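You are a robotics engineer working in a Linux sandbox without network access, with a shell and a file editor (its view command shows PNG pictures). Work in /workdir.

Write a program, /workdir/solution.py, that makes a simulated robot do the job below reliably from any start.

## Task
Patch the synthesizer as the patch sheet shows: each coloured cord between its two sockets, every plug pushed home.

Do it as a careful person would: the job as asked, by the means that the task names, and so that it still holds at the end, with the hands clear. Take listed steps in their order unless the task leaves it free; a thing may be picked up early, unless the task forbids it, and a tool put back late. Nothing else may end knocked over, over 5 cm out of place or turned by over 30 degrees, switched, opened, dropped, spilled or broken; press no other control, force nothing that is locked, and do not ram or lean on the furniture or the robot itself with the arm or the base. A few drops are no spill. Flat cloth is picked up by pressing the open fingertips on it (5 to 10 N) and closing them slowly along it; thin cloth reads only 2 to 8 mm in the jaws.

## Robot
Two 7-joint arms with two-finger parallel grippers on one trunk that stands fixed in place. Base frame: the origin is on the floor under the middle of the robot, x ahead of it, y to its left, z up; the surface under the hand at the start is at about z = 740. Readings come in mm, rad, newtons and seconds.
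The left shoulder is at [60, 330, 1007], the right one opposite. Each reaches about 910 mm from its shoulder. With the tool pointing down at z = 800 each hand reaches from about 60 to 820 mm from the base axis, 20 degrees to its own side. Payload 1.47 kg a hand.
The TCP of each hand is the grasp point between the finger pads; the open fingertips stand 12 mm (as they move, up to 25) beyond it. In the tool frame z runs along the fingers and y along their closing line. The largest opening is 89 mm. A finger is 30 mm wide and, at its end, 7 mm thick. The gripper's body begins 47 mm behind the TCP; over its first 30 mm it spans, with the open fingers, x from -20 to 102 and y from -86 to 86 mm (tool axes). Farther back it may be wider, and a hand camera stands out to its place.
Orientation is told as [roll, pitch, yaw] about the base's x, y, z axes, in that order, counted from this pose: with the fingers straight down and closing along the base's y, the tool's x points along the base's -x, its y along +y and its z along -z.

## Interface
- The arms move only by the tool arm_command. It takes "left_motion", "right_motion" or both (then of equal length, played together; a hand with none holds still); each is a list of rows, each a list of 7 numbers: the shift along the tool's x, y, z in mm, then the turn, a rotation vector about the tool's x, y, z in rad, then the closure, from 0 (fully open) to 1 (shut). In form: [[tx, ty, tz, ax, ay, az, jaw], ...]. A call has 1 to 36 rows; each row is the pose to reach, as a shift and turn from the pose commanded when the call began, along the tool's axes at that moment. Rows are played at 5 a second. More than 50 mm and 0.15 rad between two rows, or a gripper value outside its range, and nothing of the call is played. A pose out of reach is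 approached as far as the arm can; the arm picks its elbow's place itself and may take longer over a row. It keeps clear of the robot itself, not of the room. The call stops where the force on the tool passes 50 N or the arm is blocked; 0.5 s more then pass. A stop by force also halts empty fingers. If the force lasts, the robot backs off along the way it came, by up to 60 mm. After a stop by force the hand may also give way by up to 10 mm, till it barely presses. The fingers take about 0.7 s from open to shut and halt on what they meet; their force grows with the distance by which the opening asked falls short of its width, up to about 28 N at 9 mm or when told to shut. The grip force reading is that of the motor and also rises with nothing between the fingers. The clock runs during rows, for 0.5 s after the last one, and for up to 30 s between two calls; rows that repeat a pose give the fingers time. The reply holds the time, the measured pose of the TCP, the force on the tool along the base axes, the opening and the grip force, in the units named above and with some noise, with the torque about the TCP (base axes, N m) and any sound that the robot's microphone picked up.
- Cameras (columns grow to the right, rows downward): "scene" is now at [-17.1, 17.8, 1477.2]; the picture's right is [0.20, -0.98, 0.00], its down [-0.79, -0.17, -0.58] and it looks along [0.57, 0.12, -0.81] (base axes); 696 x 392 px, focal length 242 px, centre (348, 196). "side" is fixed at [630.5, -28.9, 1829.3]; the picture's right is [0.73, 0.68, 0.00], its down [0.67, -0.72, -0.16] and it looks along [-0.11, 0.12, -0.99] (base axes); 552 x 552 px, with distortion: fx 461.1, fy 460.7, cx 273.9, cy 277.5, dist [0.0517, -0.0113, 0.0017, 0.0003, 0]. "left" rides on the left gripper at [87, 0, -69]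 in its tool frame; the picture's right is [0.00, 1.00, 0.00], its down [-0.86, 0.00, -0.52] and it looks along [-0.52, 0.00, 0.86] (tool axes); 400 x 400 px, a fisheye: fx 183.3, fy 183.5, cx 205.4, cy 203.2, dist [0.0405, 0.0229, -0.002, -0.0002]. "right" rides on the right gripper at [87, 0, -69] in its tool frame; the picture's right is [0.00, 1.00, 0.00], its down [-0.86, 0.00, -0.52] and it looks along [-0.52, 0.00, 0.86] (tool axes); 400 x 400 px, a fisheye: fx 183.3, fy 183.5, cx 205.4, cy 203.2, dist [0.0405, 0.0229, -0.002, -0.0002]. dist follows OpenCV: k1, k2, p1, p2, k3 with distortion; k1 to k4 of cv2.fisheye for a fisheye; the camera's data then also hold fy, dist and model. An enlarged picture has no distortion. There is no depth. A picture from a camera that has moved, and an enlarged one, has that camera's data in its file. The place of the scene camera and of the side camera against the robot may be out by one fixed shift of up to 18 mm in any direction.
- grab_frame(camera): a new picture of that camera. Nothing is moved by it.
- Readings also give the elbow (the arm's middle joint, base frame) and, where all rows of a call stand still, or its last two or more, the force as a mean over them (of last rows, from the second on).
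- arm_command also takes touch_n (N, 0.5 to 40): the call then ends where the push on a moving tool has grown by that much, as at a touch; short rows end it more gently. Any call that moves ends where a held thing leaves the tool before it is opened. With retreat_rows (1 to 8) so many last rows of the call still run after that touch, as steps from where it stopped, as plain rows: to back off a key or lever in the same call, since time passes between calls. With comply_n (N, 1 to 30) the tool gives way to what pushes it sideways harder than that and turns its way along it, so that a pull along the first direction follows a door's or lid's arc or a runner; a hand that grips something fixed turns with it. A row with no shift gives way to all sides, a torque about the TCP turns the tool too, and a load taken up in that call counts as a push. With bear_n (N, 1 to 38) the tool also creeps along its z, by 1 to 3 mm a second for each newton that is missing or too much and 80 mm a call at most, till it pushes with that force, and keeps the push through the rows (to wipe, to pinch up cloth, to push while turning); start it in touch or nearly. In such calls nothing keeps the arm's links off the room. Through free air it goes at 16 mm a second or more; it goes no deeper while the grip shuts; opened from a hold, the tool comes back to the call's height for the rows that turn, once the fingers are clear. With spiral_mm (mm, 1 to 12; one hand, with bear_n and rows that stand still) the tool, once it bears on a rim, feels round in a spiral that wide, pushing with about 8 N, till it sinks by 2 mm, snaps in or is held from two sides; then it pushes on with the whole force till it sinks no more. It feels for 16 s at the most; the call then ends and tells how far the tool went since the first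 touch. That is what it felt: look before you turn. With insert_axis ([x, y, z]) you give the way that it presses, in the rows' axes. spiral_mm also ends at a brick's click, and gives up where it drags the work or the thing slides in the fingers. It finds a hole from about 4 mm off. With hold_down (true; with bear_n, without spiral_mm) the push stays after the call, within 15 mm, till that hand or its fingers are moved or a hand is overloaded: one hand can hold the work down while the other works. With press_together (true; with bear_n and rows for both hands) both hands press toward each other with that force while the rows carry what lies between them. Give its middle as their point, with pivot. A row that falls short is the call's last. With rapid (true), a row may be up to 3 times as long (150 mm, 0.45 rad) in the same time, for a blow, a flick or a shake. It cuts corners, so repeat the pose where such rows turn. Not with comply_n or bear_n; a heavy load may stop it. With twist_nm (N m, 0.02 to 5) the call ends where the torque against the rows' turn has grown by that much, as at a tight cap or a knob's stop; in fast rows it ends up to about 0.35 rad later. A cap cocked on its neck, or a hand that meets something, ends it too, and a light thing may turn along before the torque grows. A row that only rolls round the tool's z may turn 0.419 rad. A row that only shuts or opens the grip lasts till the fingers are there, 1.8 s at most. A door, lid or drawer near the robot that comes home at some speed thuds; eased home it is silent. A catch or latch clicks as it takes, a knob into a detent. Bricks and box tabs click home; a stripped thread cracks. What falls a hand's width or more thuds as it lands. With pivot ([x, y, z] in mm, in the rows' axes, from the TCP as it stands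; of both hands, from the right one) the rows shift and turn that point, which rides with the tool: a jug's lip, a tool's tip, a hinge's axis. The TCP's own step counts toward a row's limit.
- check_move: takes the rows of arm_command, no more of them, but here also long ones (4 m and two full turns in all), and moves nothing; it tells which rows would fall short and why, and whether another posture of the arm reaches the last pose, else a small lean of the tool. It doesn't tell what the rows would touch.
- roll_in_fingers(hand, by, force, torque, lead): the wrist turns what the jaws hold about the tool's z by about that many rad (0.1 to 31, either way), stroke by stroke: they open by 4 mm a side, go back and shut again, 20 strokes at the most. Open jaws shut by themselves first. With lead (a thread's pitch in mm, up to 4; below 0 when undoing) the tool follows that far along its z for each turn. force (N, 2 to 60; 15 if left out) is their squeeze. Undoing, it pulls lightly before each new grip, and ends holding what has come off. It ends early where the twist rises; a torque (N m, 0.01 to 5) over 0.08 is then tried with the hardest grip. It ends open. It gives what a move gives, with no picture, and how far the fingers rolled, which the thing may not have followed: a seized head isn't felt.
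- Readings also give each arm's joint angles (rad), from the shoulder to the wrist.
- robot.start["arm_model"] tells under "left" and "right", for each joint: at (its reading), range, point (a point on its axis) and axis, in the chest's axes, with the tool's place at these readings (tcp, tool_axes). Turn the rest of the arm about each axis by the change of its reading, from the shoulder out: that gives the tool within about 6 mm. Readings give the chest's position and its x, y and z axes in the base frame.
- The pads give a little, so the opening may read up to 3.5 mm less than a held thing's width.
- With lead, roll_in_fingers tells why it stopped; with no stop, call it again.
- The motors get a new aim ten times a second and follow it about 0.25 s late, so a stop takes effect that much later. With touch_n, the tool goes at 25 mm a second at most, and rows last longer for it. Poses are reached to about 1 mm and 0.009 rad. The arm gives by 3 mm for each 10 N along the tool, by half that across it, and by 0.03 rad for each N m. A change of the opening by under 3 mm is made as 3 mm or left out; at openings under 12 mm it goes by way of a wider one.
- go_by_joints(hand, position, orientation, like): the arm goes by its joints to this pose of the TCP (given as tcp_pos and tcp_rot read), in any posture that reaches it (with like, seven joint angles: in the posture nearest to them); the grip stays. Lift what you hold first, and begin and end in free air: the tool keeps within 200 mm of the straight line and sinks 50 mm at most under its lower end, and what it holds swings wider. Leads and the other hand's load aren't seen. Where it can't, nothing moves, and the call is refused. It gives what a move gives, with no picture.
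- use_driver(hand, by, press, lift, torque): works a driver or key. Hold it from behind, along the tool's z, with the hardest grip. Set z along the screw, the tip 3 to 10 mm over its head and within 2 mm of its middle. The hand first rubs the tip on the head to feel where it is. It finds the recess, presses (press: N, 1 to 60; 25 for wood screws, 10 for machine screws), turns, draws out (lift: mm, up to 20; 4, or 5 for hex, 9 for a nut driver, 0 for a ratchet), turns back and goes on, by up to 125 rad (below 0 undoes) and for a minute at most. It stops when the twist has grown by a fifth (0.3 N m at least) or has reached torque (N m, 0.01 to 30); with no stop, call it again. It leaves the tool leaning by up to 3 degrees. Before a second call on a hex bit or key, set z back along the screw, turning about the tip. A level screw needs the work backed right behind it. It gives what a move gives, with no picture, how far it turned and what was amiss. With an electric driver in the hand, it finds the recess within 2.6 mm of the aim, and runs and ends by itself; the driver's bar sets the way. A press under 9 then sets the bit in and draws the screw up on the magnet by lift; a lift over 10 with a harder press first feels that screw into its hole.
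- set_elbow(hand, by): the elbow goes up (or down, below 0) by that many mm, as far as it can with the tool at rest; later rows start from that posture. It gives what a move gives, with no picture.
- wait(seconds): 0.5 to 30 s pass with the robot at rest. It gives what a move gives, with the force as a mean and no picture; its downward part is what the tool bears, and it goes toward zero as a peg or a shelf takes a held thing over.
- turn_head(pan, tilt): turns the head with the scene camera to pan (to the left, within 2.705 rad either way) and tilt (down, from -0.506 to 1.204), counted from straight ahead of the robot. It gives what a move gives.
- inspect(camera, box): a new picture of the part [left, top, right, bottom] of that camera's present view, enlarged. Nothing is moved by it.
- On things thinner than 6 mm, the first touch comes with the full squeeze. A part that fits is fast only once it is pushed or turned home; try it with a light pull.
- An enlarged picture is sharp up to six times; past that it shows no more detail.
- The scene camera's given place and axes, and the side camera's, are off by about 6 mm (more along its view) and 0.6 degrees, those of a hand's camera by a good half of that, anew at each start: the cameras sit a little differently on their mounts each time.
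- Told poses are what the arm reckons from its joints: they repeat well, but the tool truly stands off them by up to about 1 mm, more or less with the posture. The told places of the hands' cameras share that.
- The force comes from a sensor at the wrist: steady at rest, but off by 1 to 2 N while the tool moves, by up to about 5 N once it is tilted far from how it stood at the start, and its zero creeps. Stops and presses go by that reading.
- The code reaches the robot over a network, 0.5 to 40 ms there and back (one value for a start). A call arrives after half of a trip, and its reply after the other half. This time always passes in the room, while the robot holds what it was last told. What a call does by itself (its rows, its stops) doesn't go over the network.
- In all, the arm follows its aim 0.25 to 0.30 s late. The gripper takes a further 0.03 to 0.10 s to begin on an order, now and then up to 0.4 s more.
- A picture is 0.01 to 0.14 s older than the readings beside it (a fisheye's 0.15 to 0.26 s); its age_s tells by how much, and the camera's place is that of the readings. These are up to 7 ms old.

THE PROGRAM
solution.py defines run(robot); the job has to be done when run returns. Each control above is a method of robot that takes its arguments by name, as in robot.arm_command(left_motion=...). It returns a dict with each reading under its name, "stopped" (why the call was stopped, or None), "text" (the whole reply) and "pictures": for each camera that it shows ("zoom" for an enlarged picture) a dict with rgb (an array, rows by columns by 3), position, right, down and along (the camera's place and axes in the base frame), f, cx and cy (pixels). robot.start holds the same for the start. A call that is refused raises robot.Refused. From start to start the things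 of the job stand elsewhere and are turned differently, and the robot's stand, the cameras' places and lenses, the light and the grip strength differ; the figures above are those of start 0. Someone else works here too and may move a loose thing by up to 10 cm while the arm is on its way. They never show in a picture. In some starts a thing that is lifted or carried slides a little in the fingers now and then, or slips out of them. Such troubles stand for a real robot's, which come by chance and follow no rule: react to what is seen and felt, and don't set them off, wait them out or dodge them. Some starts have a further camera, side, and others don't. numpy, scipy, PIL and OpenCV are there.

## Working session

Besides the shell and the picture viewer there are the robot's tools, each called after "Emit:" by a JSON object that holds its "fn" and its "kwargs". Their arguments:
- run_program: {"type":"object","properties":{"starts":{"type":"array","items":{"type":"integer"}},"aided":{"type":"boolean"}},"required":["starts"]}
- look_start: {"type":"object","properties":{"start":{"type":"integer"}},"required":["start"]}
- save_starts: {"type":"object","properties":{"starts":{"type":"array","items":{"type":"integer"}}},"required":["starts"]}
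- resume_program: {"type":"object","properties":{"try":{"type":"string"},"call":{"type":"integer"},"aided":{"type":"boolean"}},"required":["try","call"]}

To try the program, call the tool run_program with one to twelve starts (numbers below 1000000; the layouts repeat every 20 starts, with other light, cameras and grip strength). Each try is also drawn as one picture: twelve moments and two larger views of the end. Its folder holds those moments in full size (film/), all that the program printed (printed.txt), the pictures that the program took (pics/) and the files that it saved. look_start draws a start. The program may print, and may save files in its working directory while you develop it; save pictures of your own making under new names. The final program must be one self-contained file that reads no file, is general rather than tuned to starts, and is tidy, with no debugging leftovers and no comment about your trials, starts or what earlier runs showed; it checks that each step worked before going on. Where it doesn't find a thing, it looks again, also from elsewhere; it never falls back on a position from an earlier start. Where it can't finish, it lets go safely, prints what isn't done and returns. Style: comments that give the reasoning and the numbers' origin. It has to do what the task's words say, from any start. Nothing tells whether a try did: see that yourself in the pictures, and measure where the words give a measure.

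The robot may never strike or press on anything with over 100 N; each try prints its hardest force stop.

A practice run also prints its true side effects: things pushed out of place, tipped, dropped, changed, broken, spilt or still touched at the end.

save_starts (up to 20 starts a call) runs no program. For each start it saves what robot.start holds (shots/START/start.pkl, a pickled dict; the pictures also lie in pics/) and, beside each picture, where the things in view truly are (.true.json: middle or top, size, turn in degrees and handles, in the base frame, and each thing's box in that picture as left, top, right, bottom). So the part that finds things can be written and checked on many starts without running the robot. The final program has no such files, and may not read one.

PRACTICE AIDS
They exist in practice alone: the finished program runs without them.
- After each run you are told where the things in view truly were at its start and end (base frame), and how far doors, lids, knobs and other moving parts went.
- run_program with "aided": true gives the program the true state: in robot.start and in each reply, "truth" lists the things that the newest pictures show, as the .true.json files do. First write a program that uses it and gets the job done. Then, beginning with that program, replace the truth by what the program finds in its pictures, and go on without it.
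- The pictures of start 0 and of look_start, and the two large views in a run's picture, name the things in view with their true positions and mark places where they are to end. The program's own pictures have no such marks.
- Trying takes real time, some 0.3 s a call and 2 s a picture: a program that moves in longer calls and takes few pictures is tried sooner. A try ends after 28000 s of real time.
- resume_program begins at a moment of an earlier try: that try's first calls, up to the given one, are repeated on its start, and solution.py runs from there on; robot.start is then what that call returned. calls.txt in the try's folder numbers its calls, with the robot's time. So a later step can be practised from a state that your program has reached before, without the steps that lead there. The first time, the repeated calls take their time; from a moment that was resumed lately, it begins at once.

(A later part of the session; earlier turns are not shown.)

View /workdir/dev/a.png

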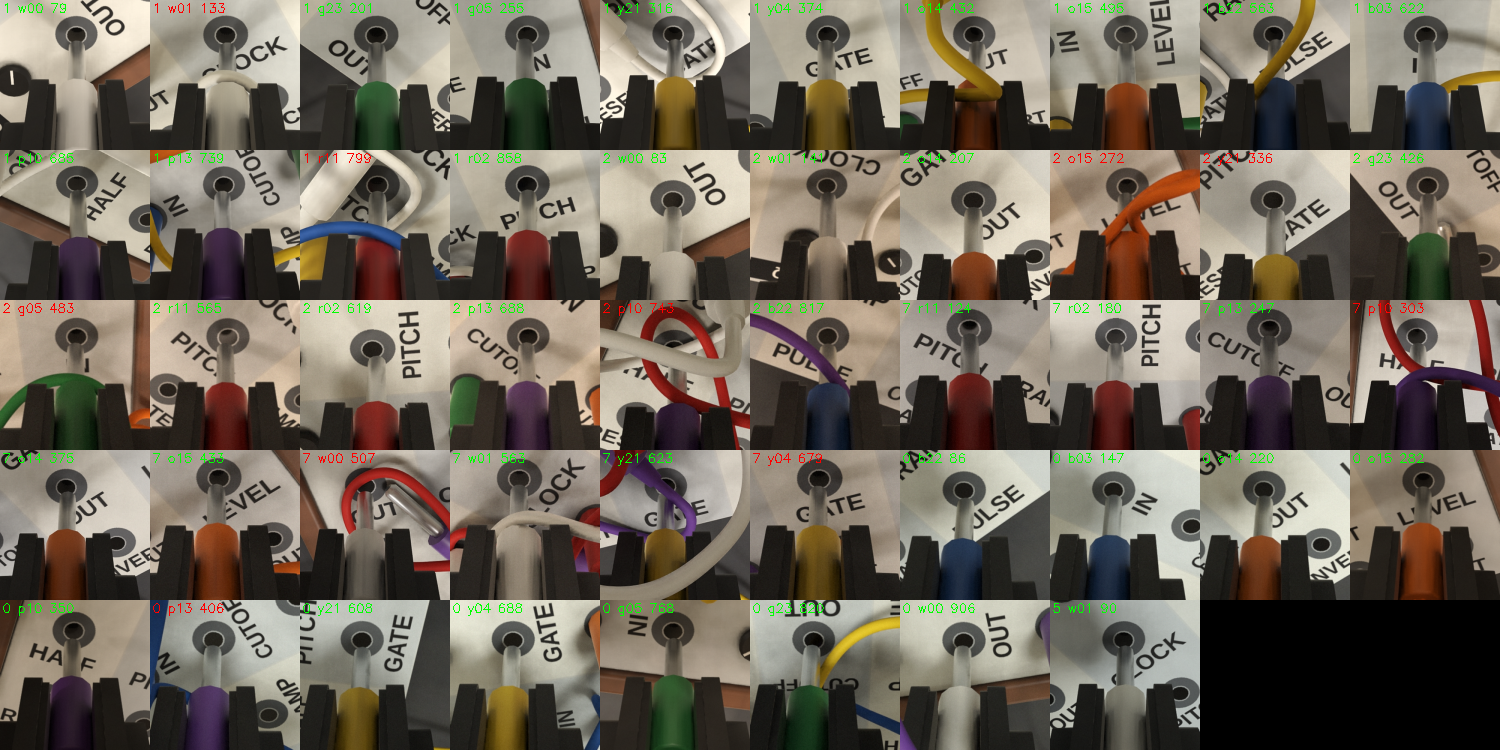

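```bash
cd /workdir && ls && wc -l src/*.py && cat dev/b.sh
```

```text
dev
pics
room0.pkl
runs
shots
solution.py
src
start0
  131 src/00_head.py
   69 src/10_view.py
  138 src/20_panel.py
  137 src/30_plugs.py
   82 src/40_sheet.py
   82 src/50_arm.py
  121 src/55_body.py
   47 src/58_room.py
  248 src/60_plan.py
  517 src/70_task.py
 1572 total
#!/bin/bash
# dev/lib.py = all of src. 's': solution.py without the DBG lines; 'd [steps]': with them (+snapshots);
# 'r RUN CALL [steps]': resume from a snapshot; '-': debug build plus stdin
cd /workdir; cat src/*.py > dev/lib.py
case "$1" in
-) cat dev/lib.py dev/dbg.py - > solution.py;;
d) cat dev/lib.py dev/dbg.py > solution.py; [ -n "$2" ] && echo "MOST_STEPS = $2" >> solution.py;;
r) cat dev/lib.py dev/dbg.py > solution.py; echo "RESUME = '/workdir/runs/$2/state_$3.pkl'" >> solution.py; [ -n "$4" ] && echo "MOST_STEPS = $4" >> solution.py;;
s) grep -v '# DBG$' dev/lib.py > solution.py;;
esac; true
```

```bash
cd /workdir && cat src/00_head.py src/55_body.py src/58_room.py
```

```text
"""Patch the synthesizer as its patch sheet shows.

A plug lies flat but has to go in upright, between other plugs, so it is handed over: one hand (the picker) pinches
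the pin and turns the plug tip down; the other (the setter) takes the body from behind, closing at right angles to
the picker, which centres the plug both ways, and pushes it into the socket until it snaps.
Lengths are in mm and angles in rad, in the base frame unless said otherwise.
"""
import collections
import copy
import re  # DBG
import itertools
from types import SimpleNamespace as Plan

import cv2
import numpy as np
from scipy import ndimage, optimize, spatial
from scipy.spatial.transform import Rotation

TABLE_Z = 740.0                   # the table top, from the task's description
PANEL_Z = 790.0                   # the synthesizer's case is 50 mm high; the hand cameras refine this
ROW_PITCH, COL_PITCH = 37.0, 46.0  # 3 x 6 sockets, measured with the hand cameras; row 0 is at the back, column 0 left
SOCKETS = [(row, col) for row in range(3) for col in range(6)]
RING_R = 8.3                      # a socket shows as a dark hole in a grey ring
CASE = (-62.0, 110.0, 152.0)      # the case's front, back and half width, from the middle of the sockets

# A plug along its axis, counted from its middle toward the tip: strain relief, body, pin.
TAIL, BODY_BACK, BODY_FRONT, TIP = -35.0, -25.0, 5.0, 35.0
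BODY_R, PIN_R = 7.0, 3.2

UP = np.array([0.0, 0.0, 1.0])
HANDS = ("left", "right")
OTHER = {"left": "right", "right": "left"}
SIDE = {"left": 1.0, "right": -1.0}


class Trouble(Exception):
    """A step did not work; the message says what was seen or felt."""


# ---------------------------------------------------------------------------------------------------- geometry

def unit(v):
    v = np.asarray(v, float)
    return v / np.linalg.norm(v, axis=-1, keepdims=True)


def heading(angle):
    return np.stack([np.cos(angle), np.sin(angle), np.zeros_like(angle, float)], -1)


def azimuth(v):
    return np.arctan2(v[..., 1], v[..., 0])


def span(v):
    """The level length of vectors."""
    return np.hypot(v[..., 0], v[..., 1])


def wrap(angle):
    return (angle + np.pi) % (2 * np.pi) - np.pi


def turn(vector):
    """The matrix of a rotation vector."""
    return Rotation.from_rotvec(np.array(vector, float)).as_matrix()


def rotvec(matrix):
    return Rotation.from_matrix(np.array(matrix)).as_rotvec()


def flip(matrix):
    return np.swapaxes(matrix, -1, -2)


def axes(z, x):
    """Axes as columns, with z as given and x as near to the given one as it can be."""
    z, x = np.broadcast_arrays(unit(z), x)
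    x = unit(x - z * np.sum(x * z, -1, keepdims=True))
    return np.stack([x, np.cross(z, x), z], -1)


def choices(*values):
    """Every combination of the values, as one array for each."""
    return [grid.ravel() for grid in np.meshgrid(*values, indexing="ij")]


class Pose:
    """A place and three axes (as columns), or a whole array of them. a @ b is b, given in a's axes, in the base's."""

    def __init__(self, place, frame):
        shape = np.broadcast_shapes(np.shape(place)[:-1], np.shape(frame)[:-2])
        self.place = np.broadcast_to(np.asarray(place, float), (*shape, 3))
        self.axes = np.broadcast_to(frame, (*shape, 3, 3))
        self.x, self.y, self.z = np.moveaxis(self.axes, -1, 0)

    def __getitem__(self, index):
        return Pose(self.place[index], self.axes[index])

    def __matmul__(self, other):
        return Pose(self.point(other.place), self.axes @ other.axes)

    def __add__(self, shift):
        return Pose(self.place + shift, self.axes)

    def point(self, local):
        return self.place + (self.axes @ np.asarray(local, float)[..., None])[..., 0]

    def shifted(self, local):
        return Pose(self.point(local), self.axes)

    def inverse(self):
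        return Pose(-(flip(self.axes) @ self.place[..., None])[..., 0], flip(self.axes))

    def toward(self, end, share):
        """The pose that lies that share of the way to end."""
        return Pose(self.place + share * (end.place - self.place),
                    self.axes @ turn(share * rotvec(flip(self.axes) @ end.axes)))

    def stride(self, end, step, twist):
        """How many steps of so many mm and rad it takes to end."""
        return max(np.linalg.norm(end.place - self.place, axis=-1).max() / step,
                   np.linalg.norm(rotvec(flip(self.axes) @ end.axes), axis=-1).max() / twist)


def distance_to_segment(points, start, end):
    share = np.clip((points - start) @ (end - start) / np.sum((end - start) ** 2), 0, 1)
    return np.linalg.norm(points - start - share[..., None] * (end - start), axis=-1)


# ---------------------------------------------------------------------------------------------------- the robot

TOOL_AT_ZERO = np.diag([-1.0, 1.0, -1.0])  # the tool's axes at roll = pitch = yaw = 0
FULL_OPENING = 89.0
LENS = Pose([87, 0, -69], axes([-0.516, 0, 0.857], np.array([0, 1, 0])))  # a hand's camera, from the description


def log(body, *words):  # DBG
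    print("%6.1f" % body.reading["t"], *[np.round(w, 2) if isinstance(w, (float, np.ndarray)) else w[:17] if isinstance(w, str) and w.startswith("stopped") else w for w in words], file=open("log.txt", "a"), flush=True)  # DBG
class Body:
    """The robot's controls in terms of poses."""

    def __init__(self, robot):
        self.robot, self.reading = robot, robot.start
        chest = np.array(robot.start["chest position"])
        self.arms = {hand: Arm(robot.start["arm_model"][hand], chest) for hand in HANDS}
        self.opening = {hand: FULL_OPENING for hand in HANDS}
        self.lenses = {name: robot.start["pictures"][name] for name in ("scene", *HANDS)}
        self.fix = {name: np.zeros(6) for name in self.lenses}

    def pose(self, hand):
        return Pose(self.reading[hand + "_tcp_pos"],
                    Rotation.from_euler("xyz", self.reading[hand + "_tcp_rot"]).as_matrix() @ TOOL_AT_ZERO)

    def joints(self, hand):
        return np.array(self.reading[hand + "_joint angles"])

    def width(self, hand):
        return self.reading[hand + "_gripper_width"]

    def force(self, hand):
        return np.array(self.reading[hand + "_contact_force"])

    def rest(self, seconds=0.5):
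        self.reading = self.robot.wait(seconds=seconds)

    def play(self, hand, poses, **options):
        """One call with a row for each pose. Rows count from the pose last commanded, which is the measured one
        only in free air; giving poses as offsets from the measured one keeps whatever push there is."""
        closure = 1 - self.opening[hand] / FULL_OPENING
        offsets = [self.pose(hand).inverse() @ pose for pose in poses]
        rows = [[*offset.place.tolist(), *rotvec(offset.axes).tolist(), closure] for offset in offsets]
        self.reading = self.robot.arm_command(**{hand + "_motion": rows}, **options)
        if "heard" in self.reading["text"] or np.linalg.norm(self.force(hand)) > 8 and not options: log(self, "   note", hand, self.force(hand), re.findall("heard.*", self.reading["text"]))  # DBG
        return self.reading["stopped"]

    def glide(self, hand, *poses, step=40.0, twist=0.14, opening=None, settle=0, **options):
        """Go through the poses in straight lines, easing in and out. Returns why it was stopped, if it was."""
        if opening is not None:
            self.opening[hand] = float(opening)
        path = [self.pose(hand), *poses]
        ends = np.cumsum([0] + [max(a.stride(b, step, twist), 1e-6) for a, b in zip(path, path[1:])])
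        count = int(np.ceil(ends[-1] + (1 if ends[-1] > 2 else 0)))
        pace = np.ones(count)
        pace[[0, -1]] = 0.5
        rows = []
        for at in ends[-1] * np.cumsum(pace) / pace.sum():
            leg = min(int(np.searchsorted(ends, at)), len(poses)) - 1
            rows.append(path[leg].toward(path[leg + 1], (at - ends[leg]) / (ends[leg + 1] - ends[leg])))
        rows += rows[-1:] * settle
        # The rows of one call turn by less than half a turn, so that their rotation vectors never wrap.
        for part in np.array_split(np.arange(len(rows)), -(-len(rows) // min(36, int(2.9 / twist)))):
            stopped = self.play(hand, [rows[i] for i in part], **options)
            if stopped:
                return stopped
        return None

    def move(self, hand, *poses, **options):
        """A glide that has to arrive."""
        stopped = self.glide(hand, *poses, **options)
        if stopped or self.pose(hand).stride(poses[-1], 12, 0.08) > 1:
            log(self, "short", hand, self.pose(hand).place - poses[-1].place, self.joints(hand), self.force(hand), " " + str(stopped)[:200], self.reading["text"][-200:].replace("\n", " "))  # DBG
            raise Trouble(f"the {hand} hand did not get where it was sent ({stopped or 'it fell short'})")

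    def grip(self, hand, opening):
        self.opening[hand] = float(opening)
        self.play(hand, [self.pose(hand)])
        return self.width(hand)

    def swing(self, hand, q):
        """Go by the joints to a posture."""
        tool = self.arms[hand].forward(q)[0]
        angles = Rotation.from_matrix(tool.axes @ TOOL_AT_ZERO).as_euler("xyz")
        try:
            self.reading = self.robot.go_by_joints(hand=hand, position=tool.place.tolist(),
                                                   orientation=angles.tolist(), like=q.tolist())
        except self.robot.Refused as refusal:
            raise Trouble(f"the {hand} arm found no way ({refusal})") from refusal
        if self.reading["stopped"]:
            raise Trouble(f"the {hand} arm was stopped ({self.reading['stopped']})")

    def turn_head(self, pan, tilt):
        self.reading = self.robot.turn_head(pan=pan, tilt=tilt)
        self.lenses["scene"] = self.robot.grab_frame(camera="scene")["pictures"]["scene"]

    def camera(self, name):
        """A camera's pose before calibration. A hand's is reckoned from the tool's pose, so that what it sees is
        placed exactly relative to the tool; the place that the pictures tell strays by 0.7 mm from that."""
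        if name == "scene":
            lens = self.lenses[name]
            return Pose(lens["position"], np.column_stack([lens["right"], lens["down"], lens["along"]]))
        return self.pose(name) @ LENS

    def look(self, name, points, margin):
        """An enlarged picture that holds the points with margin mm around them."""
        lens, camera = self.lenses[name], self.camera(name)
        local = camera.inverse().point(np.atleast_2d(points))
        if name == "scene":
            flat, depth = local[:, :2] / local[:, 2:], local[:, 2:]
        else:  # a fisheye: the distance from the picture's centre goes with the angle
            aside = np.linalg.norm(local[:, :2], axis=1, keepdims=True) + 1e-6
            angle = np.arctan2(aside, local[:, 2:])
            flat = local[:, :2] / aside * angle * (1 + lens["dist"][0] * angle ** 2 + lens["dist"][1] * angle ** 4)
            depth = np.linalg.norm(local, axis=1, keepdims=True)
        pixels, room = [lens["cx"], lens["cy"]] + lens["f"] * flat, lens["f"] * margin / depth
        size = np.array(lens["rgb"].shape[1::-1])
        box = [*np.clip((pixels - room).min(0), 0, size - 20), *np.clip((pixels + room).max(0), 20, size)]
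        picture = self.robot.inspect(camera=name, box=[float(b) for b in box])["pictures"]["zoom"]
        return View(picture, camera.place, camera.axes).fixed(self.fix[name])


# ---------------------------------------------------------------------------------------------------- the room

class Room:
    """What is known of the table and the things on it."""

    def __init__(self, panel, sheet, table):
        self.panel, self.sheet, self.table = panel, sheet, table
        self.plugged = {}  # socket: colour
        self.litter = {}   # colour: the points of the table where that cord was last seen

    def floor(self, point):
        return PANEL_Z if self.panel.outside(point) < 0 else TABLE_Z

    def anchor(self, socket):
        """Where the cord of a plug in this socket can first bend."""
        return self.panel.socket(*socket) + (BODY_FRONT - TAIL + 25) * UP

    def free(self, points, but):
        """The level distance from the points to the nearest lying cord of any colour but one, up to 200 mm."""
        spots = np.vstack([[[1e4, 1e4]], *(spots for colour, spots in self.litter.items() if colour != but)])
        return np.minimum(spatial.cKDTree(spots).query(points[..., :2])[0], 200)

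    def hurdle(self, socket, way):
        """How high the tip is carried to a socket. Plugs stand 40 mm high, but the lower a cord's first plug comes
        in, from the heading way, the less the other one is dragged after it."""
        if way is None:
            return 60.0
        place = self.panel.socket(*socket)
        near = [distance_to_segment(self.panel.socket(*s), place, place + 200 * heading(way)) for s in self.plugged]
        return 60.0 if min(near, default=99) < 26 else 30.0

    def crowding(self, balls):
        """The cost of an arm's nearness to the table, the case, its plugs, the sheet and the robot's trunk."""
        height, aside = balls[..., 2], self.panel.outside(balls)
        behind = (balls - self.panel.middle) @ self.panel.back > 1.5 * ROW_PITCH  # there the knobs stand, 20 mm high
        hard = np.minimum(height - TABLE_Z, np.hypot(np.maximum(aside, 0), np.maximum(height - PANEL_Z - 20 * behind, 0)))
        for socket in self.plugged:
            place = self.panel.socket(*socket)
            hard = np.minimum(hard, distance_to_segment(balls, place, place + 25 * UP) + 2)
        trunk = (balls[..., 0] - BALL_R)[..., :len(HAND_BALLS)].min(-1)
        # The fingers' ball has to come close. For the rest of the arm, the cords that arch over the panel count too.
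        arches = np.hypot(np.maximum(aside + 20, 0), np.maximum(height - PANEL_Z - 90, 0)) - BALL_R
        return (worse((hard - BALL_R)[..., 0], 5, -10) + worse((hard - BALL_R)[..., 1:].min(-1), 22, -8)
                + worse((self.sheet.distance(balls) - BALL_R).min(-1), 50, 10) + worse(trunk, 170, 90)
                + bool(self.plugged) * np.clip(-arches[..., 3:].min(-1) / 15, 0, 3))
```

```bash
cd /workdir && cat src/60_plan.py src/50_arm.py
```

```text
# ---------------------------------------------------------------------------------------------------- planning

# The picker's 30 mm wide fingers cover the pin from 5 mm before the body on. Shut, they end 25.3 mm beyond the TCP.
# Their ends are rounded and ride over a pin that they take too high, so they go 10 mm under its axis, or to the table.
PINCH, PINCH_DEPTH, FINGER_LENGTH = 25.0, 15.0, 25.3
# The setter holds the body's back 20 mm, which keeps its fingertips 10 mm off the panel and leaves the cord 40 mm
# to bend out under the palm.
PAD_ON_PLUG, PAD_ON_TOOL = -14.0, 16.0
TETHER = 190.0   # how far apart two plugs' tails may be, 25 mm up the cord each: 267 mm of cord, less 25 to spare
DANGLE_Z = 1060.0  # with one plug this high the other hangs free
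NO_WAY = 40.0    # a cost from which on a move is not tried


def worse(value, good, bad):
    """A cost that is 0 up to good and grows as a square, to NO_WAY at bad."""
    return NO_WAY * np.maximum(0, (value - good) / (bad - good)) ** 2


def pinch_pose(plug, facing, lean, floor):
    """The picker's pose on a lying plug's pin. Its camera is on the cord's side for facing = 1, on the tip's for -1;
    its top leans toward the tip by lean."""
    ahead = heading(azimuth(plug.axis))
    down = -np.multiply.outer(np.cos(lean), UP) - np.multiply.outer(np.sin(lean), ahead)
    pose = Pose(plug.at(PINCH) - PINCH_DEPTH * down, axes(down, -np.multiply.outer(facing, ahead)))
    corner = pose.place[..., 2] - FINGER_LENGTH * np.cos(lean) - 15 * np.abs(np.sin(lean))
    return pose + np.multiply.outer(np.maximum(0, floor - corner), UP)


def viewpoints(grasp, facing):
    """Two poses from which the picker's camera looks steeply down on the plug's body, past its own fingers."""
    return [grasp.shifted(np.multiply.outer(facing - 1, [35, 0, 0]) + [0, aside, -65]) for aside in (35, -35)]


def pinched(tool, plug, roll):
    """The plug's pose in the picker's axes once the jaws have centred it. A plug's z points to its tip; its x is the
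    side that the setter's camera will be on, here so far round the plug from the picker's y."""
    middle, axis = tool.inverse().point(plug.middle), plug.axis @ tool.axes
    return Pose(middle * [1, 0, 1], axes(axis * [1, 0, 1], np.array([0, 1, 0])) @ turn(np.multiply.outer(roll, UP)))


def grip_pose(lean):
    """The setter's pose in the plug's axes. Leaning toward the shoulder gives 270 mm more reach a radian."""
    return Pose(PAD_ON_PLUG * UP, turn(np.multiply.outer(lean, [0, 1, 0]))).shifted(-PAD_ON_TOOL * UP)


def upright(socket, height, yaw):
    """The pose of a plug whose tip is so high over a socket."""
    return Pose(socket + (height + TIP) * UP, axes(-UP, heading(yaw)))


def approach(plug_pose, lean):
    """The setter's way onto a plug, from the upper side so that the cord is brushed down: wait, look, near, hold."""
    return [plug_pose.shifted(offset) @ grip_pose(lean) for offset in ([55, 0, -100], [25, 0, -45], [8, 0, -8], [0, 0, 0])]


def withdrawal(tool):
    """The picker's way off a plug that it has handed over."""
    return [tool.shifted(-70 * UP), tool.shifted(-120 * UP) + np.multiply.outer(np.maximum(0, 1000 - tool.place[..., 2]), UP)]


def parking(arm, hand):
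    """The posture in which a hand is out of the head camera's way and of the other hand's."""
    return arm.posture(Pose([340, 430 * SIDE[hand], 1080], axes(-UP, heading(0.0))))[0]


class Planner:
    """Chooses among many ways of doing each step by following them all with the arms' models."""

    def __init__(self, arms, room):
        self.arms, self.room = arms, room
        self.parked = {hand: arms[hand].balls(parking(arms[hand], hand)) for hand in HANDS}
        self.random, self.whim = np.random.default_rng(0), 0.0

    def varied(self, cost):
        """The costs, shuffled a little for a step that has failed, so that it is not done the same way again."""
        return cost + self.whim * self.random.random(np.shape(cost))

    def reach(self, hand, points):
        return span(points - self.arms[hand].shoulder)

    def raised(self, hand, pose, z):
        """The pose lifted to z and drawn in as far as the reach shrinks: 715 mm at z = 850, 610 at 1100."""
        out = pose.place - self.arms[hand].shoulder
        excess = np.maximum(0, span(out) - np.interp(z, (850, 1100), (690, 570)))
        return pose + (np.multiply.outer(z - pose.place[..., 2], UP) - excess[..., None] * heading(azimuth(out)))

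    def cost(self, hand, q, miss):
        balls = self.arms[hand].balls(q)
        return (self.arms[hand].strain(q) + worse(miss, 0.002, 0.01) + self.room.crowding(balls)
                + worse(gap(balls, self.parked[OTHER[hand]]), 20, -20))

    def follow(self, hand, poses, q=None):
        """Follow the poses from the postures q, or from the best for the first pose. Gives the postures at all the
        poses and the cost of the worst moment."""
        arm = self.arms[hand]
        q, miss = arm.posture(poses[0]) if q is None else (q, 0.0)
        postures, cost = [q], self.cost(hand, q, miss)
        for start, end in zip(poses, poses[1:]):
            count = int(np.ceil(start.stride(end, 80, 0.35) + 1e-6))
            for share in np.arange(1, count + 1) / count:
                pose = start.toward(end, share)
                q, miss = arm.solve(pose, np.broadcast_to(q, (*pose.place.shape[:-1], 7)), 4, 0.1)
                cost = np.maximum(cost, self.cost(hand, q, miss))
            postures.append(q)
        return postures, cost

    def picks(self, hand, plug, tethered):
        """The ways to pinch a plug and to lift it, the best for each way that the hand can face."""
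        # Upright fingers reach deepest; they lean only for a steep plug, or for the sake of the arm.
        slope = -np.arcsin(plug.axis[2])
        facing, extra = choices((1.0, -1.0), (0.0, 0.1, -0.1, 0.2, -0.2))
        lean = np.clip(slope - np.clip(slope, -0.22, 0.22) + extra, -0.35, 0.35)
        grasp = pinch_pose(plug, facing, lean, self.room.floor(plug.at(PINCH)))
        path = [self.raised(hand, grasp, 940.0), *viewpoints(grasp, facing), grasp]
        if tethered:
            path.append(grasp + 45 * UP)
        else:
            # The cord is drawn out from under whatever lies on it, then lifted till its other end hangs free, and
            # taken to the front along the case's side.
            panel = self.room.panel
            path.append(grasp + (30 * heading(azimuth(plug.axis)) + 45 * UP))
            path.append(self.raised(hand, grasp + -60 * panel.back, DANGLE_Z))
            behind = np.maximum(0, (path[-1].place - panel.middle) @ panel.back - CASE[0] + 140)
            path.append(path[-1] + -np.multiply.outer(behind, panel.back))
        postures, cost = self.follow(hand, path)
        cost = self.varied(cost + 10 * np.abs(extra) + 600 * np.maximum(0, extra) * np.clip(slope, 0, 0.2) + (facing < 0)
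                           + worse(self.reach(hand, grasp.place), 600, 1100))
        best = {min(np.flatnonzero(facing == way), key=cost.__getitem__) for way in (1, -1)}
        return [Plan(cost=cost[i], picker=hand, facing=facing[i], above=postures[0][i], grasp=grasp[i],
                     lift=[pose[i] for pose in path[4:]], lifted=postures[-1][i]) for i in best if cost[i] < NO_WAY]

    def landing(self, socket, partner, colour):
        """The heading from a socket in which the cord's other plug had best lie, and its cost. That plug has to be
        on free table, within reach of a hand whose fellow reaches the partner socket."""
        room = self.room
        ways = np.arange(36) * np.pi / 18
        line = room.panel.socket(*socket) + np.multiply.outer([125, 160, 195, 230, 260], heading(ways))
        line[..., 2] = TABLE_Z
        reach = np.min([worse(self.reach(hand, line[2]), 600, 900) + worse(self.reach(hand, line[2]), 330, 150)
                        + worse(self.reach(OTHER[hand], room.panel.socket(*partner)), 690, 800) for hand in HANDS], 0)
        cost = (reach + worse(room.panel.outside(line[0]), 80, -40) + worse(inside(room.table, line[3]), 60, -20)
                + worse(room.sheet.distance(line[3]), 200, 50) + worse(room.free(line[:2], colour).min(0), 30, -70)
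                + worse(room.free(line[2:], colour).min(0), 60, -30) + np.cos(ways - room.panel.yaw) + 1)
        cost = self.varied(cost)
        return ways[cost.argmin()], cost.min()

    def insertions(self, hand, socket, cord_way, height):
        """The ways to hold a plug over and in a socket; its cord leaves the hand on the side away from the camera."""
        yaw, lean = choices(np.arange(18) * np.pi / 9, (0.0, 0.15, -0.15, 0.3, -0.3))
        place = self.room.panel.socket(*socket)
        path = [upright(place, h, yaw) @ grip_pose(lean) for h in (height, BODY_FRONT - TIP)]
        postures, cost = self.follow(hand, path)
        cost = self.varied(cost + 8 * np.abs(lean) + worse(np.abs(wrap(yaw + np.pi - cord_way)), 0.5, 6.0))
        best = np.argsort(cost)[:12]
        best = best[cost[best] < NO_WAY]
        return yaw[best], lean[best], postures[0][best], cost[best]

    def meetings(self, anchor):
        """Poses of a plug for the hand-over, and their costs. It points down at a slant so that its cord hangs to
        one side; a cord that is fast at anchor has to lead there."""
        if anchor is None:
            x, y, way = choices((320, 380, 440, 500), (-220, -75, 75, 220), np.arange(12) * np.pi / 6)
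            places = np.column_stack([x, y, np.full(len(x), DANGLE_Z - 40)])
        else:
            radius, z, around, aside = choices((130, 170, 210), (860, 900), np.arange(18) * np.pi / 9, (-0.6, 0, 0.6))
            places, way = anchor + radius[:, None] * heading(around), around + aside
            places[:, 2] = z
        poses = Pose(places, axes(np.sin(0.6) * heading(way) - np.cos(0.6) * UP, UP))
        if anchor is None:  # should it slip, the cord has to fall on the table
            hanging = places - 60 * heading(way)
            cost = worse(self.room.panel.outside(hanging), 90, -30) + worse(inside(self.room.table, hanging), 150, -30)
        else:
            cost = (worse(np.linalg.norm(poses.point((TAIL - 25) * UP) - anchor, axis=1), TETHER - 15, TETHER + 15)
                    + worse(self.room.panel.outside(places), 70, -40) + 2 * np.abs(aside))
        return poses[cost < NO_WAY / 2], self.varied(cost[cost < NO_WAY / 2])

    def transfer(self, pick, plug, socket, anchor, cord_way):
        """The best way from a pick to a socket, or None. cord_way is the heading from the socket to the anchor, or
        to where the other plug is to lie."""
        picker, setter = pick.picker, OTHER[pick.picker]
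        place = self.room.panel.socket(*socket)
        height = self.room.hurdle(socket, cord_way if anchor is None else None)
        yaw, lean, over, set_cost = self.insertions(setter, socket, cord_way, height)
        poses, cost = self.meetings(anchor)
        if not len(yaw) or not len(cost):
            return None
        # Crossed exactly, the setter's knuckle would graze the picker's camera; 0.45 rad to either side clears it.
        index, roll = choices(np.arange(len(cost)), (0.45, -0.45, np.pi + 0.45, np.pi - 0.45))
        offer = poses[index] @ pinched(pick.grasp, plug, roll).inverse()
        # The picker turns by less than 2.4 rad and never holds the plug from below.
        keep = (np.linalg.norm(rotvec(pick.lift[-1].axes.T @ offer.axes), axis=1) < 2.4) & (offer.z[:, 2] < 0.45)
        if not keep.any():
            return None
        index, roll, offer = index[keep], roll[keep], offer[keep]
        (_, offered, *_), pick_cost = self.follow(picker, [pick.lift[-1], offer, *withdrawal(offer)], pick.lifted)
        pick_cost = pick_cost + cost[index] + np.linalg.norm(offer.place - pick.lift[-1].place, axis=1) / 400

        m, s = choices(np.argsort(pick_cost)[:60], np.arange(len(yaw)))
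        meeting = poses[index[m]]
        if anchor is None:  # the dangling plug touches down tip first 230 mm out, and topples as the hand goes on
            via = upright(place + 280 * heading(cord_way), DANGLE_Z - 110 - PANEL_Z, yaw[s])
        else:
            via = meeting.toward(upright(place, height, yaw[s]), 0.6)
            via = Pose(meeting.place * [1, 1, 0] + upright(place, height, 0.0).place * UP, via.axes)
        path = [upright(place, height, yaw[s]) @ grip_pose(lean[s]), via @ grip_pose(lean[s]),
                *approach(meeting, lean[s])[::-1]]
        postures, carry_cost = self.follow(setter, path, over[s])
        apart = np.min([gap(self.arms[setter].balls(q), self.arms[picker].balls(offered[m])) for q in postures[2:]], 0)
        total = (pick.cost + pick_cost[m] + set_cost[s] + carry_cost + worse(apart, 10, -4)
                 + np.linalg.norm(rotvec(flip(meeting.axes) @ path[0].axes), axis=1) / 2)
        i = total.argmin()
        if total[i] > NO_WAY:
            return None
        return Plan(**{**vars(pick), "cost": total[i]}, plug=plug, socket=socket, roll=roll[m[i]], meeting=meeting[i],
                    wait=postures[-1][i], lean=lean[s[i]], yaw=yaw[s[i]], via=via[i], height=height)

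    def laying(self, hand, start, q, held, colour, socket, way):
        """The best way from the pose start to lay a held plug down, as poses, and its cost. A cord that is fast in
        a socket is laid from there toward the heading way; a free one is laid out in front of the case, toward the
        other hand."""
        room = self.room
        if socket is not None:
            aside, radius = choices((0, 0.3, -0.3, 0.6, -0.6), (190, 205))
            way = way + aside
            places = room.panel.socket(*socket) + radius[:, None] * heading(way)
            cost = (5 * np.abs(aside) + (radius < 200) + worse(room.free(places, colour), 50, -70)
                    + worse(room.panel.outside(places), 70, -10))
        else:
            x, y, way = choices(np.arange(280, 561, 40), (-180, -90, 0, 90), -np.pi / 2 + np.arange(-3, 4) * 0.3)
            places, way = np.column_stack([x, y * SIDE[hand], x * 0]), way * SIDE[hand]
            line = places - np.multiply.outer(np.arange(-40, 380, 30), heading(way))
            cost = (worse(self.reach(OTHER[hand], places), 540, 760) + worse(room.free(line, colour).min(0), 40, -90)
                    + worse(inside(room.table, line).min(0), 70, 0) + worse(room.panel.outside(line).min(0), 70, 0))
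        # The plug comes down as flat as the hand allows: a setter, whose z is the plug's, slants at 0.8 rad.
        slant = 0.8 * (held.z[2] > 0.7)
        lying = axes(np.cos(slant) * heading(way) - np.sin(slant) * UP, UP)
        lying = Pose(places * [1, 1, 0] + (TABLE_Z + BODY_R + 1 + TIP * np.sin(slant)) * UP, lying)
        down = min((lying @ Pose(0 * UP, turn(roll * UP)) @ held.inverse() for roll in np.arange(4) * np.pi / 2),
                   key=lambda tool: tool.z[0, 2] - 0.1 * tool.x[0, 2])
        corner = down.place[:, 2] + FINGER_LENGTH * down.z[:, 2] - 15 * np.abs(down.x[:, 2])
        down = down + np.multiply.outer(np.maximum(0, TABLE_Z + 1.2 - corner), UP)
        path = [down + 70 * UP, down]
        if socket is None:
            path.insert(0, down + (-270 * heading(way) + (DANGLE_Z - TABLE_Z - 30) * UP))
        cost = cost + self.follow(hand, [start, *path], q)[1]
        return [pose[cost.argmin()] for pose in path], cost.min()


# ---------------------------------------------------------------------------------------------------- kinematics

# The hand as balls (x, y, z, radius in tool axes), fitted to its outline with the fingers half open.
HAND_BALLS = np.array([(0, 0, -18, 30), (0, 48, -42, 20), (0, -48, -42, 20), (0, 18, -78, 38), (0, -18, -78, 38),
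                       (0, 0, -122, 48), (-42, 0, -98, 24), (93, 0, -80, 21), (60, 0, -104, 10), (0, 0, -170, 46),
                       (0, 0, -220, 46), (0, 0, -262, 50)], float)
BALL_R = np.concatenate([HAND_BALLS[:, 3], np.full(9, 55.0)])  # and nine more for the forearm and the upper arm
# The robot lets its two hands come close, but stops well short of an arm, whose elbow it places itself.
WIDE_R = BALL_R + 35 * (BALL_R >= 50)


class Arm:
    """One arm's kinematics, from the robot's own model. All methods also take whole arrays of postures."""

    def __init__(self, model, chest):
        self.at = np.array(model["at"])
        self.low, self.high = np.array(model["range"]).T
        self.points = np.array(model["point"]) + chest
        self.axis = unit(model["axis"])
        self.skew = np.array([np.cross(np.eye(3), a) for a in self.axis])
        self.tool = Pose(np.array(model["tcp"]) + chest, turn(rotvec(np.array(model["tool_axes"]).T)))
        self.shoulder = self.points[0]

    def forward(self, q):
        """The tool's pose, and each joint's point and axis."""
        change = (q - self.at)[..., None, None]
        turns = np.eye(3) + np.sin(change) * self.skew + (1 - np.cos(change)) * (self.skew @ self.skew)
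        rotation, shift = np.eye(3), np.zeros(3)
        points, directions = np.empty((2, *q.shape, 3))
        for i in range(7):
            points[..., i, :], directions[..., i, :] = rotation @ self.points[i] + shift, rotation @ self.axis[i]
            rotation = rotation @ turns[..., i, :, :]
            shift = points[..., i, :] - rotation @ self.points[i]
        return Pose(shift, rotation) @ self.tool, points, directions

    def solve(self, pose, q, steps, tidy):
        """Joint angles for the poses by least steps from q, and how far they miss (1 is a radian or 300 mm).
        With tidy, the spare freedom is spent on keeping the elbow up and the joints off their limits."""
        for left in range(steps, -1, -1):
            now, points, directions = self.forward(q)
            error = np.concatenate([(pose.place - now.place) / 300, rotvec(pose.axes @ flip(now.axes))], -1)
            miss = np.linalg.norm(error, axis=-1)
            if not left:
                return q, miss
            moves = np.concatenate([np.cross(directions, now.place[..., None, :] - points) / 300, directions], -1)
            wish = 4 * (np.maximum(0, self.low + 0.6 - q) - np.maximum(0, q - self.high + 0.6)) - q * np.eye(7)[2]
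            wish = wish[..., None] * (tidy if left > steps / 2 else 0)
            damping = (1e-4 + 0.02 * miss ** 2)[..., None, None] * np.eye(6)
            change = (wish + moves @ np.linalg.solve(flip(moves) @ moves + damping,
                                                     error[..., None] - flip(moves) @ wish))[..., 0]
            q = np.clip(q + change / np.maximum(1, 2 * np.abs(change).max(-1, keepdims=True)), self.low, self.high)

    def strain(self, q):
        """A cost that grows near the joints' limits, a straight wrist, and a stretched elbow (straight at 0.4)."""
        room = np.minimum(q - self.low, self.high - q)
        return (30 * np.sum(np.maximum(0, 0.5 - room) ** 2, -1) + 20 * np.maximum(0, 0.45 - np.abs(q[..., 5])) ** 2
                + 20 * np.maximum(0, 0.95 - q[..., 3]) ** 2 + 0.5 * q[..., 2] ** 2)

    def posture(self, poses):
        """For each of the poses the easiest posture with the elbow up, and how far it misses."""
        roll, spin = choices((0, 1.4, -1.4), (-1.8, 1.8))
        swing = azimuth(poses.place - self.shoulder)[..., None] * self.axis[0, 2]
        seeds = np.stack(np.broadcast_arrays(swing, 0.2, 0.0, 1.6, roll, 1.2, spin), -1).reshape(-1, 7)
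        q, miss = self.solve(Pose(np.repeat(poses.place.reshape(-1, 3), 6, 0),
                                  np.repeat(poses.axes.reshape(-1, 3, 3), 6, 0)), seeds, 20, 0.3)
        best = (self.strain(q) + 1e3 * miss).reshape(-1, 6).argmin(1) + np.arange(0, len(q), 6)
        return q[best].reshape(*swing.shape[:-1], 7), miss[best].reshape(swing.shape[:-1])

    def balls(self, q):
        """The middles of the balls that stand for the hand and the arm; BALL_R has their radii."""
        tool, points, _ = self.forward(q)
        return np.concatenate([tool.place[..., None, :] + HAND_BALLS[:, :3] @ flip(tool.axes),
                               np.linspace(points[..., 3, :], points[..., 4, :], 6, axis=-2),
                               np.linspace(points[..., 1, :], points[..., 2, :], 3, axis=-2)], -2)


def gap(balls, others):
    """The least distance between two arms."""
    squares = np.sum(balls ** 2, -1)[..., None] + np.sum(others ** 2, -1)[..., None, :] - 2 * balls @ flip(others)
    return (np.sqrt(np.abs(squares)) - np.maximum(WIDE_R[:, None] + BALL_R, BALL_R[:, None] + WIDE_R)).min((-1, -2))
```

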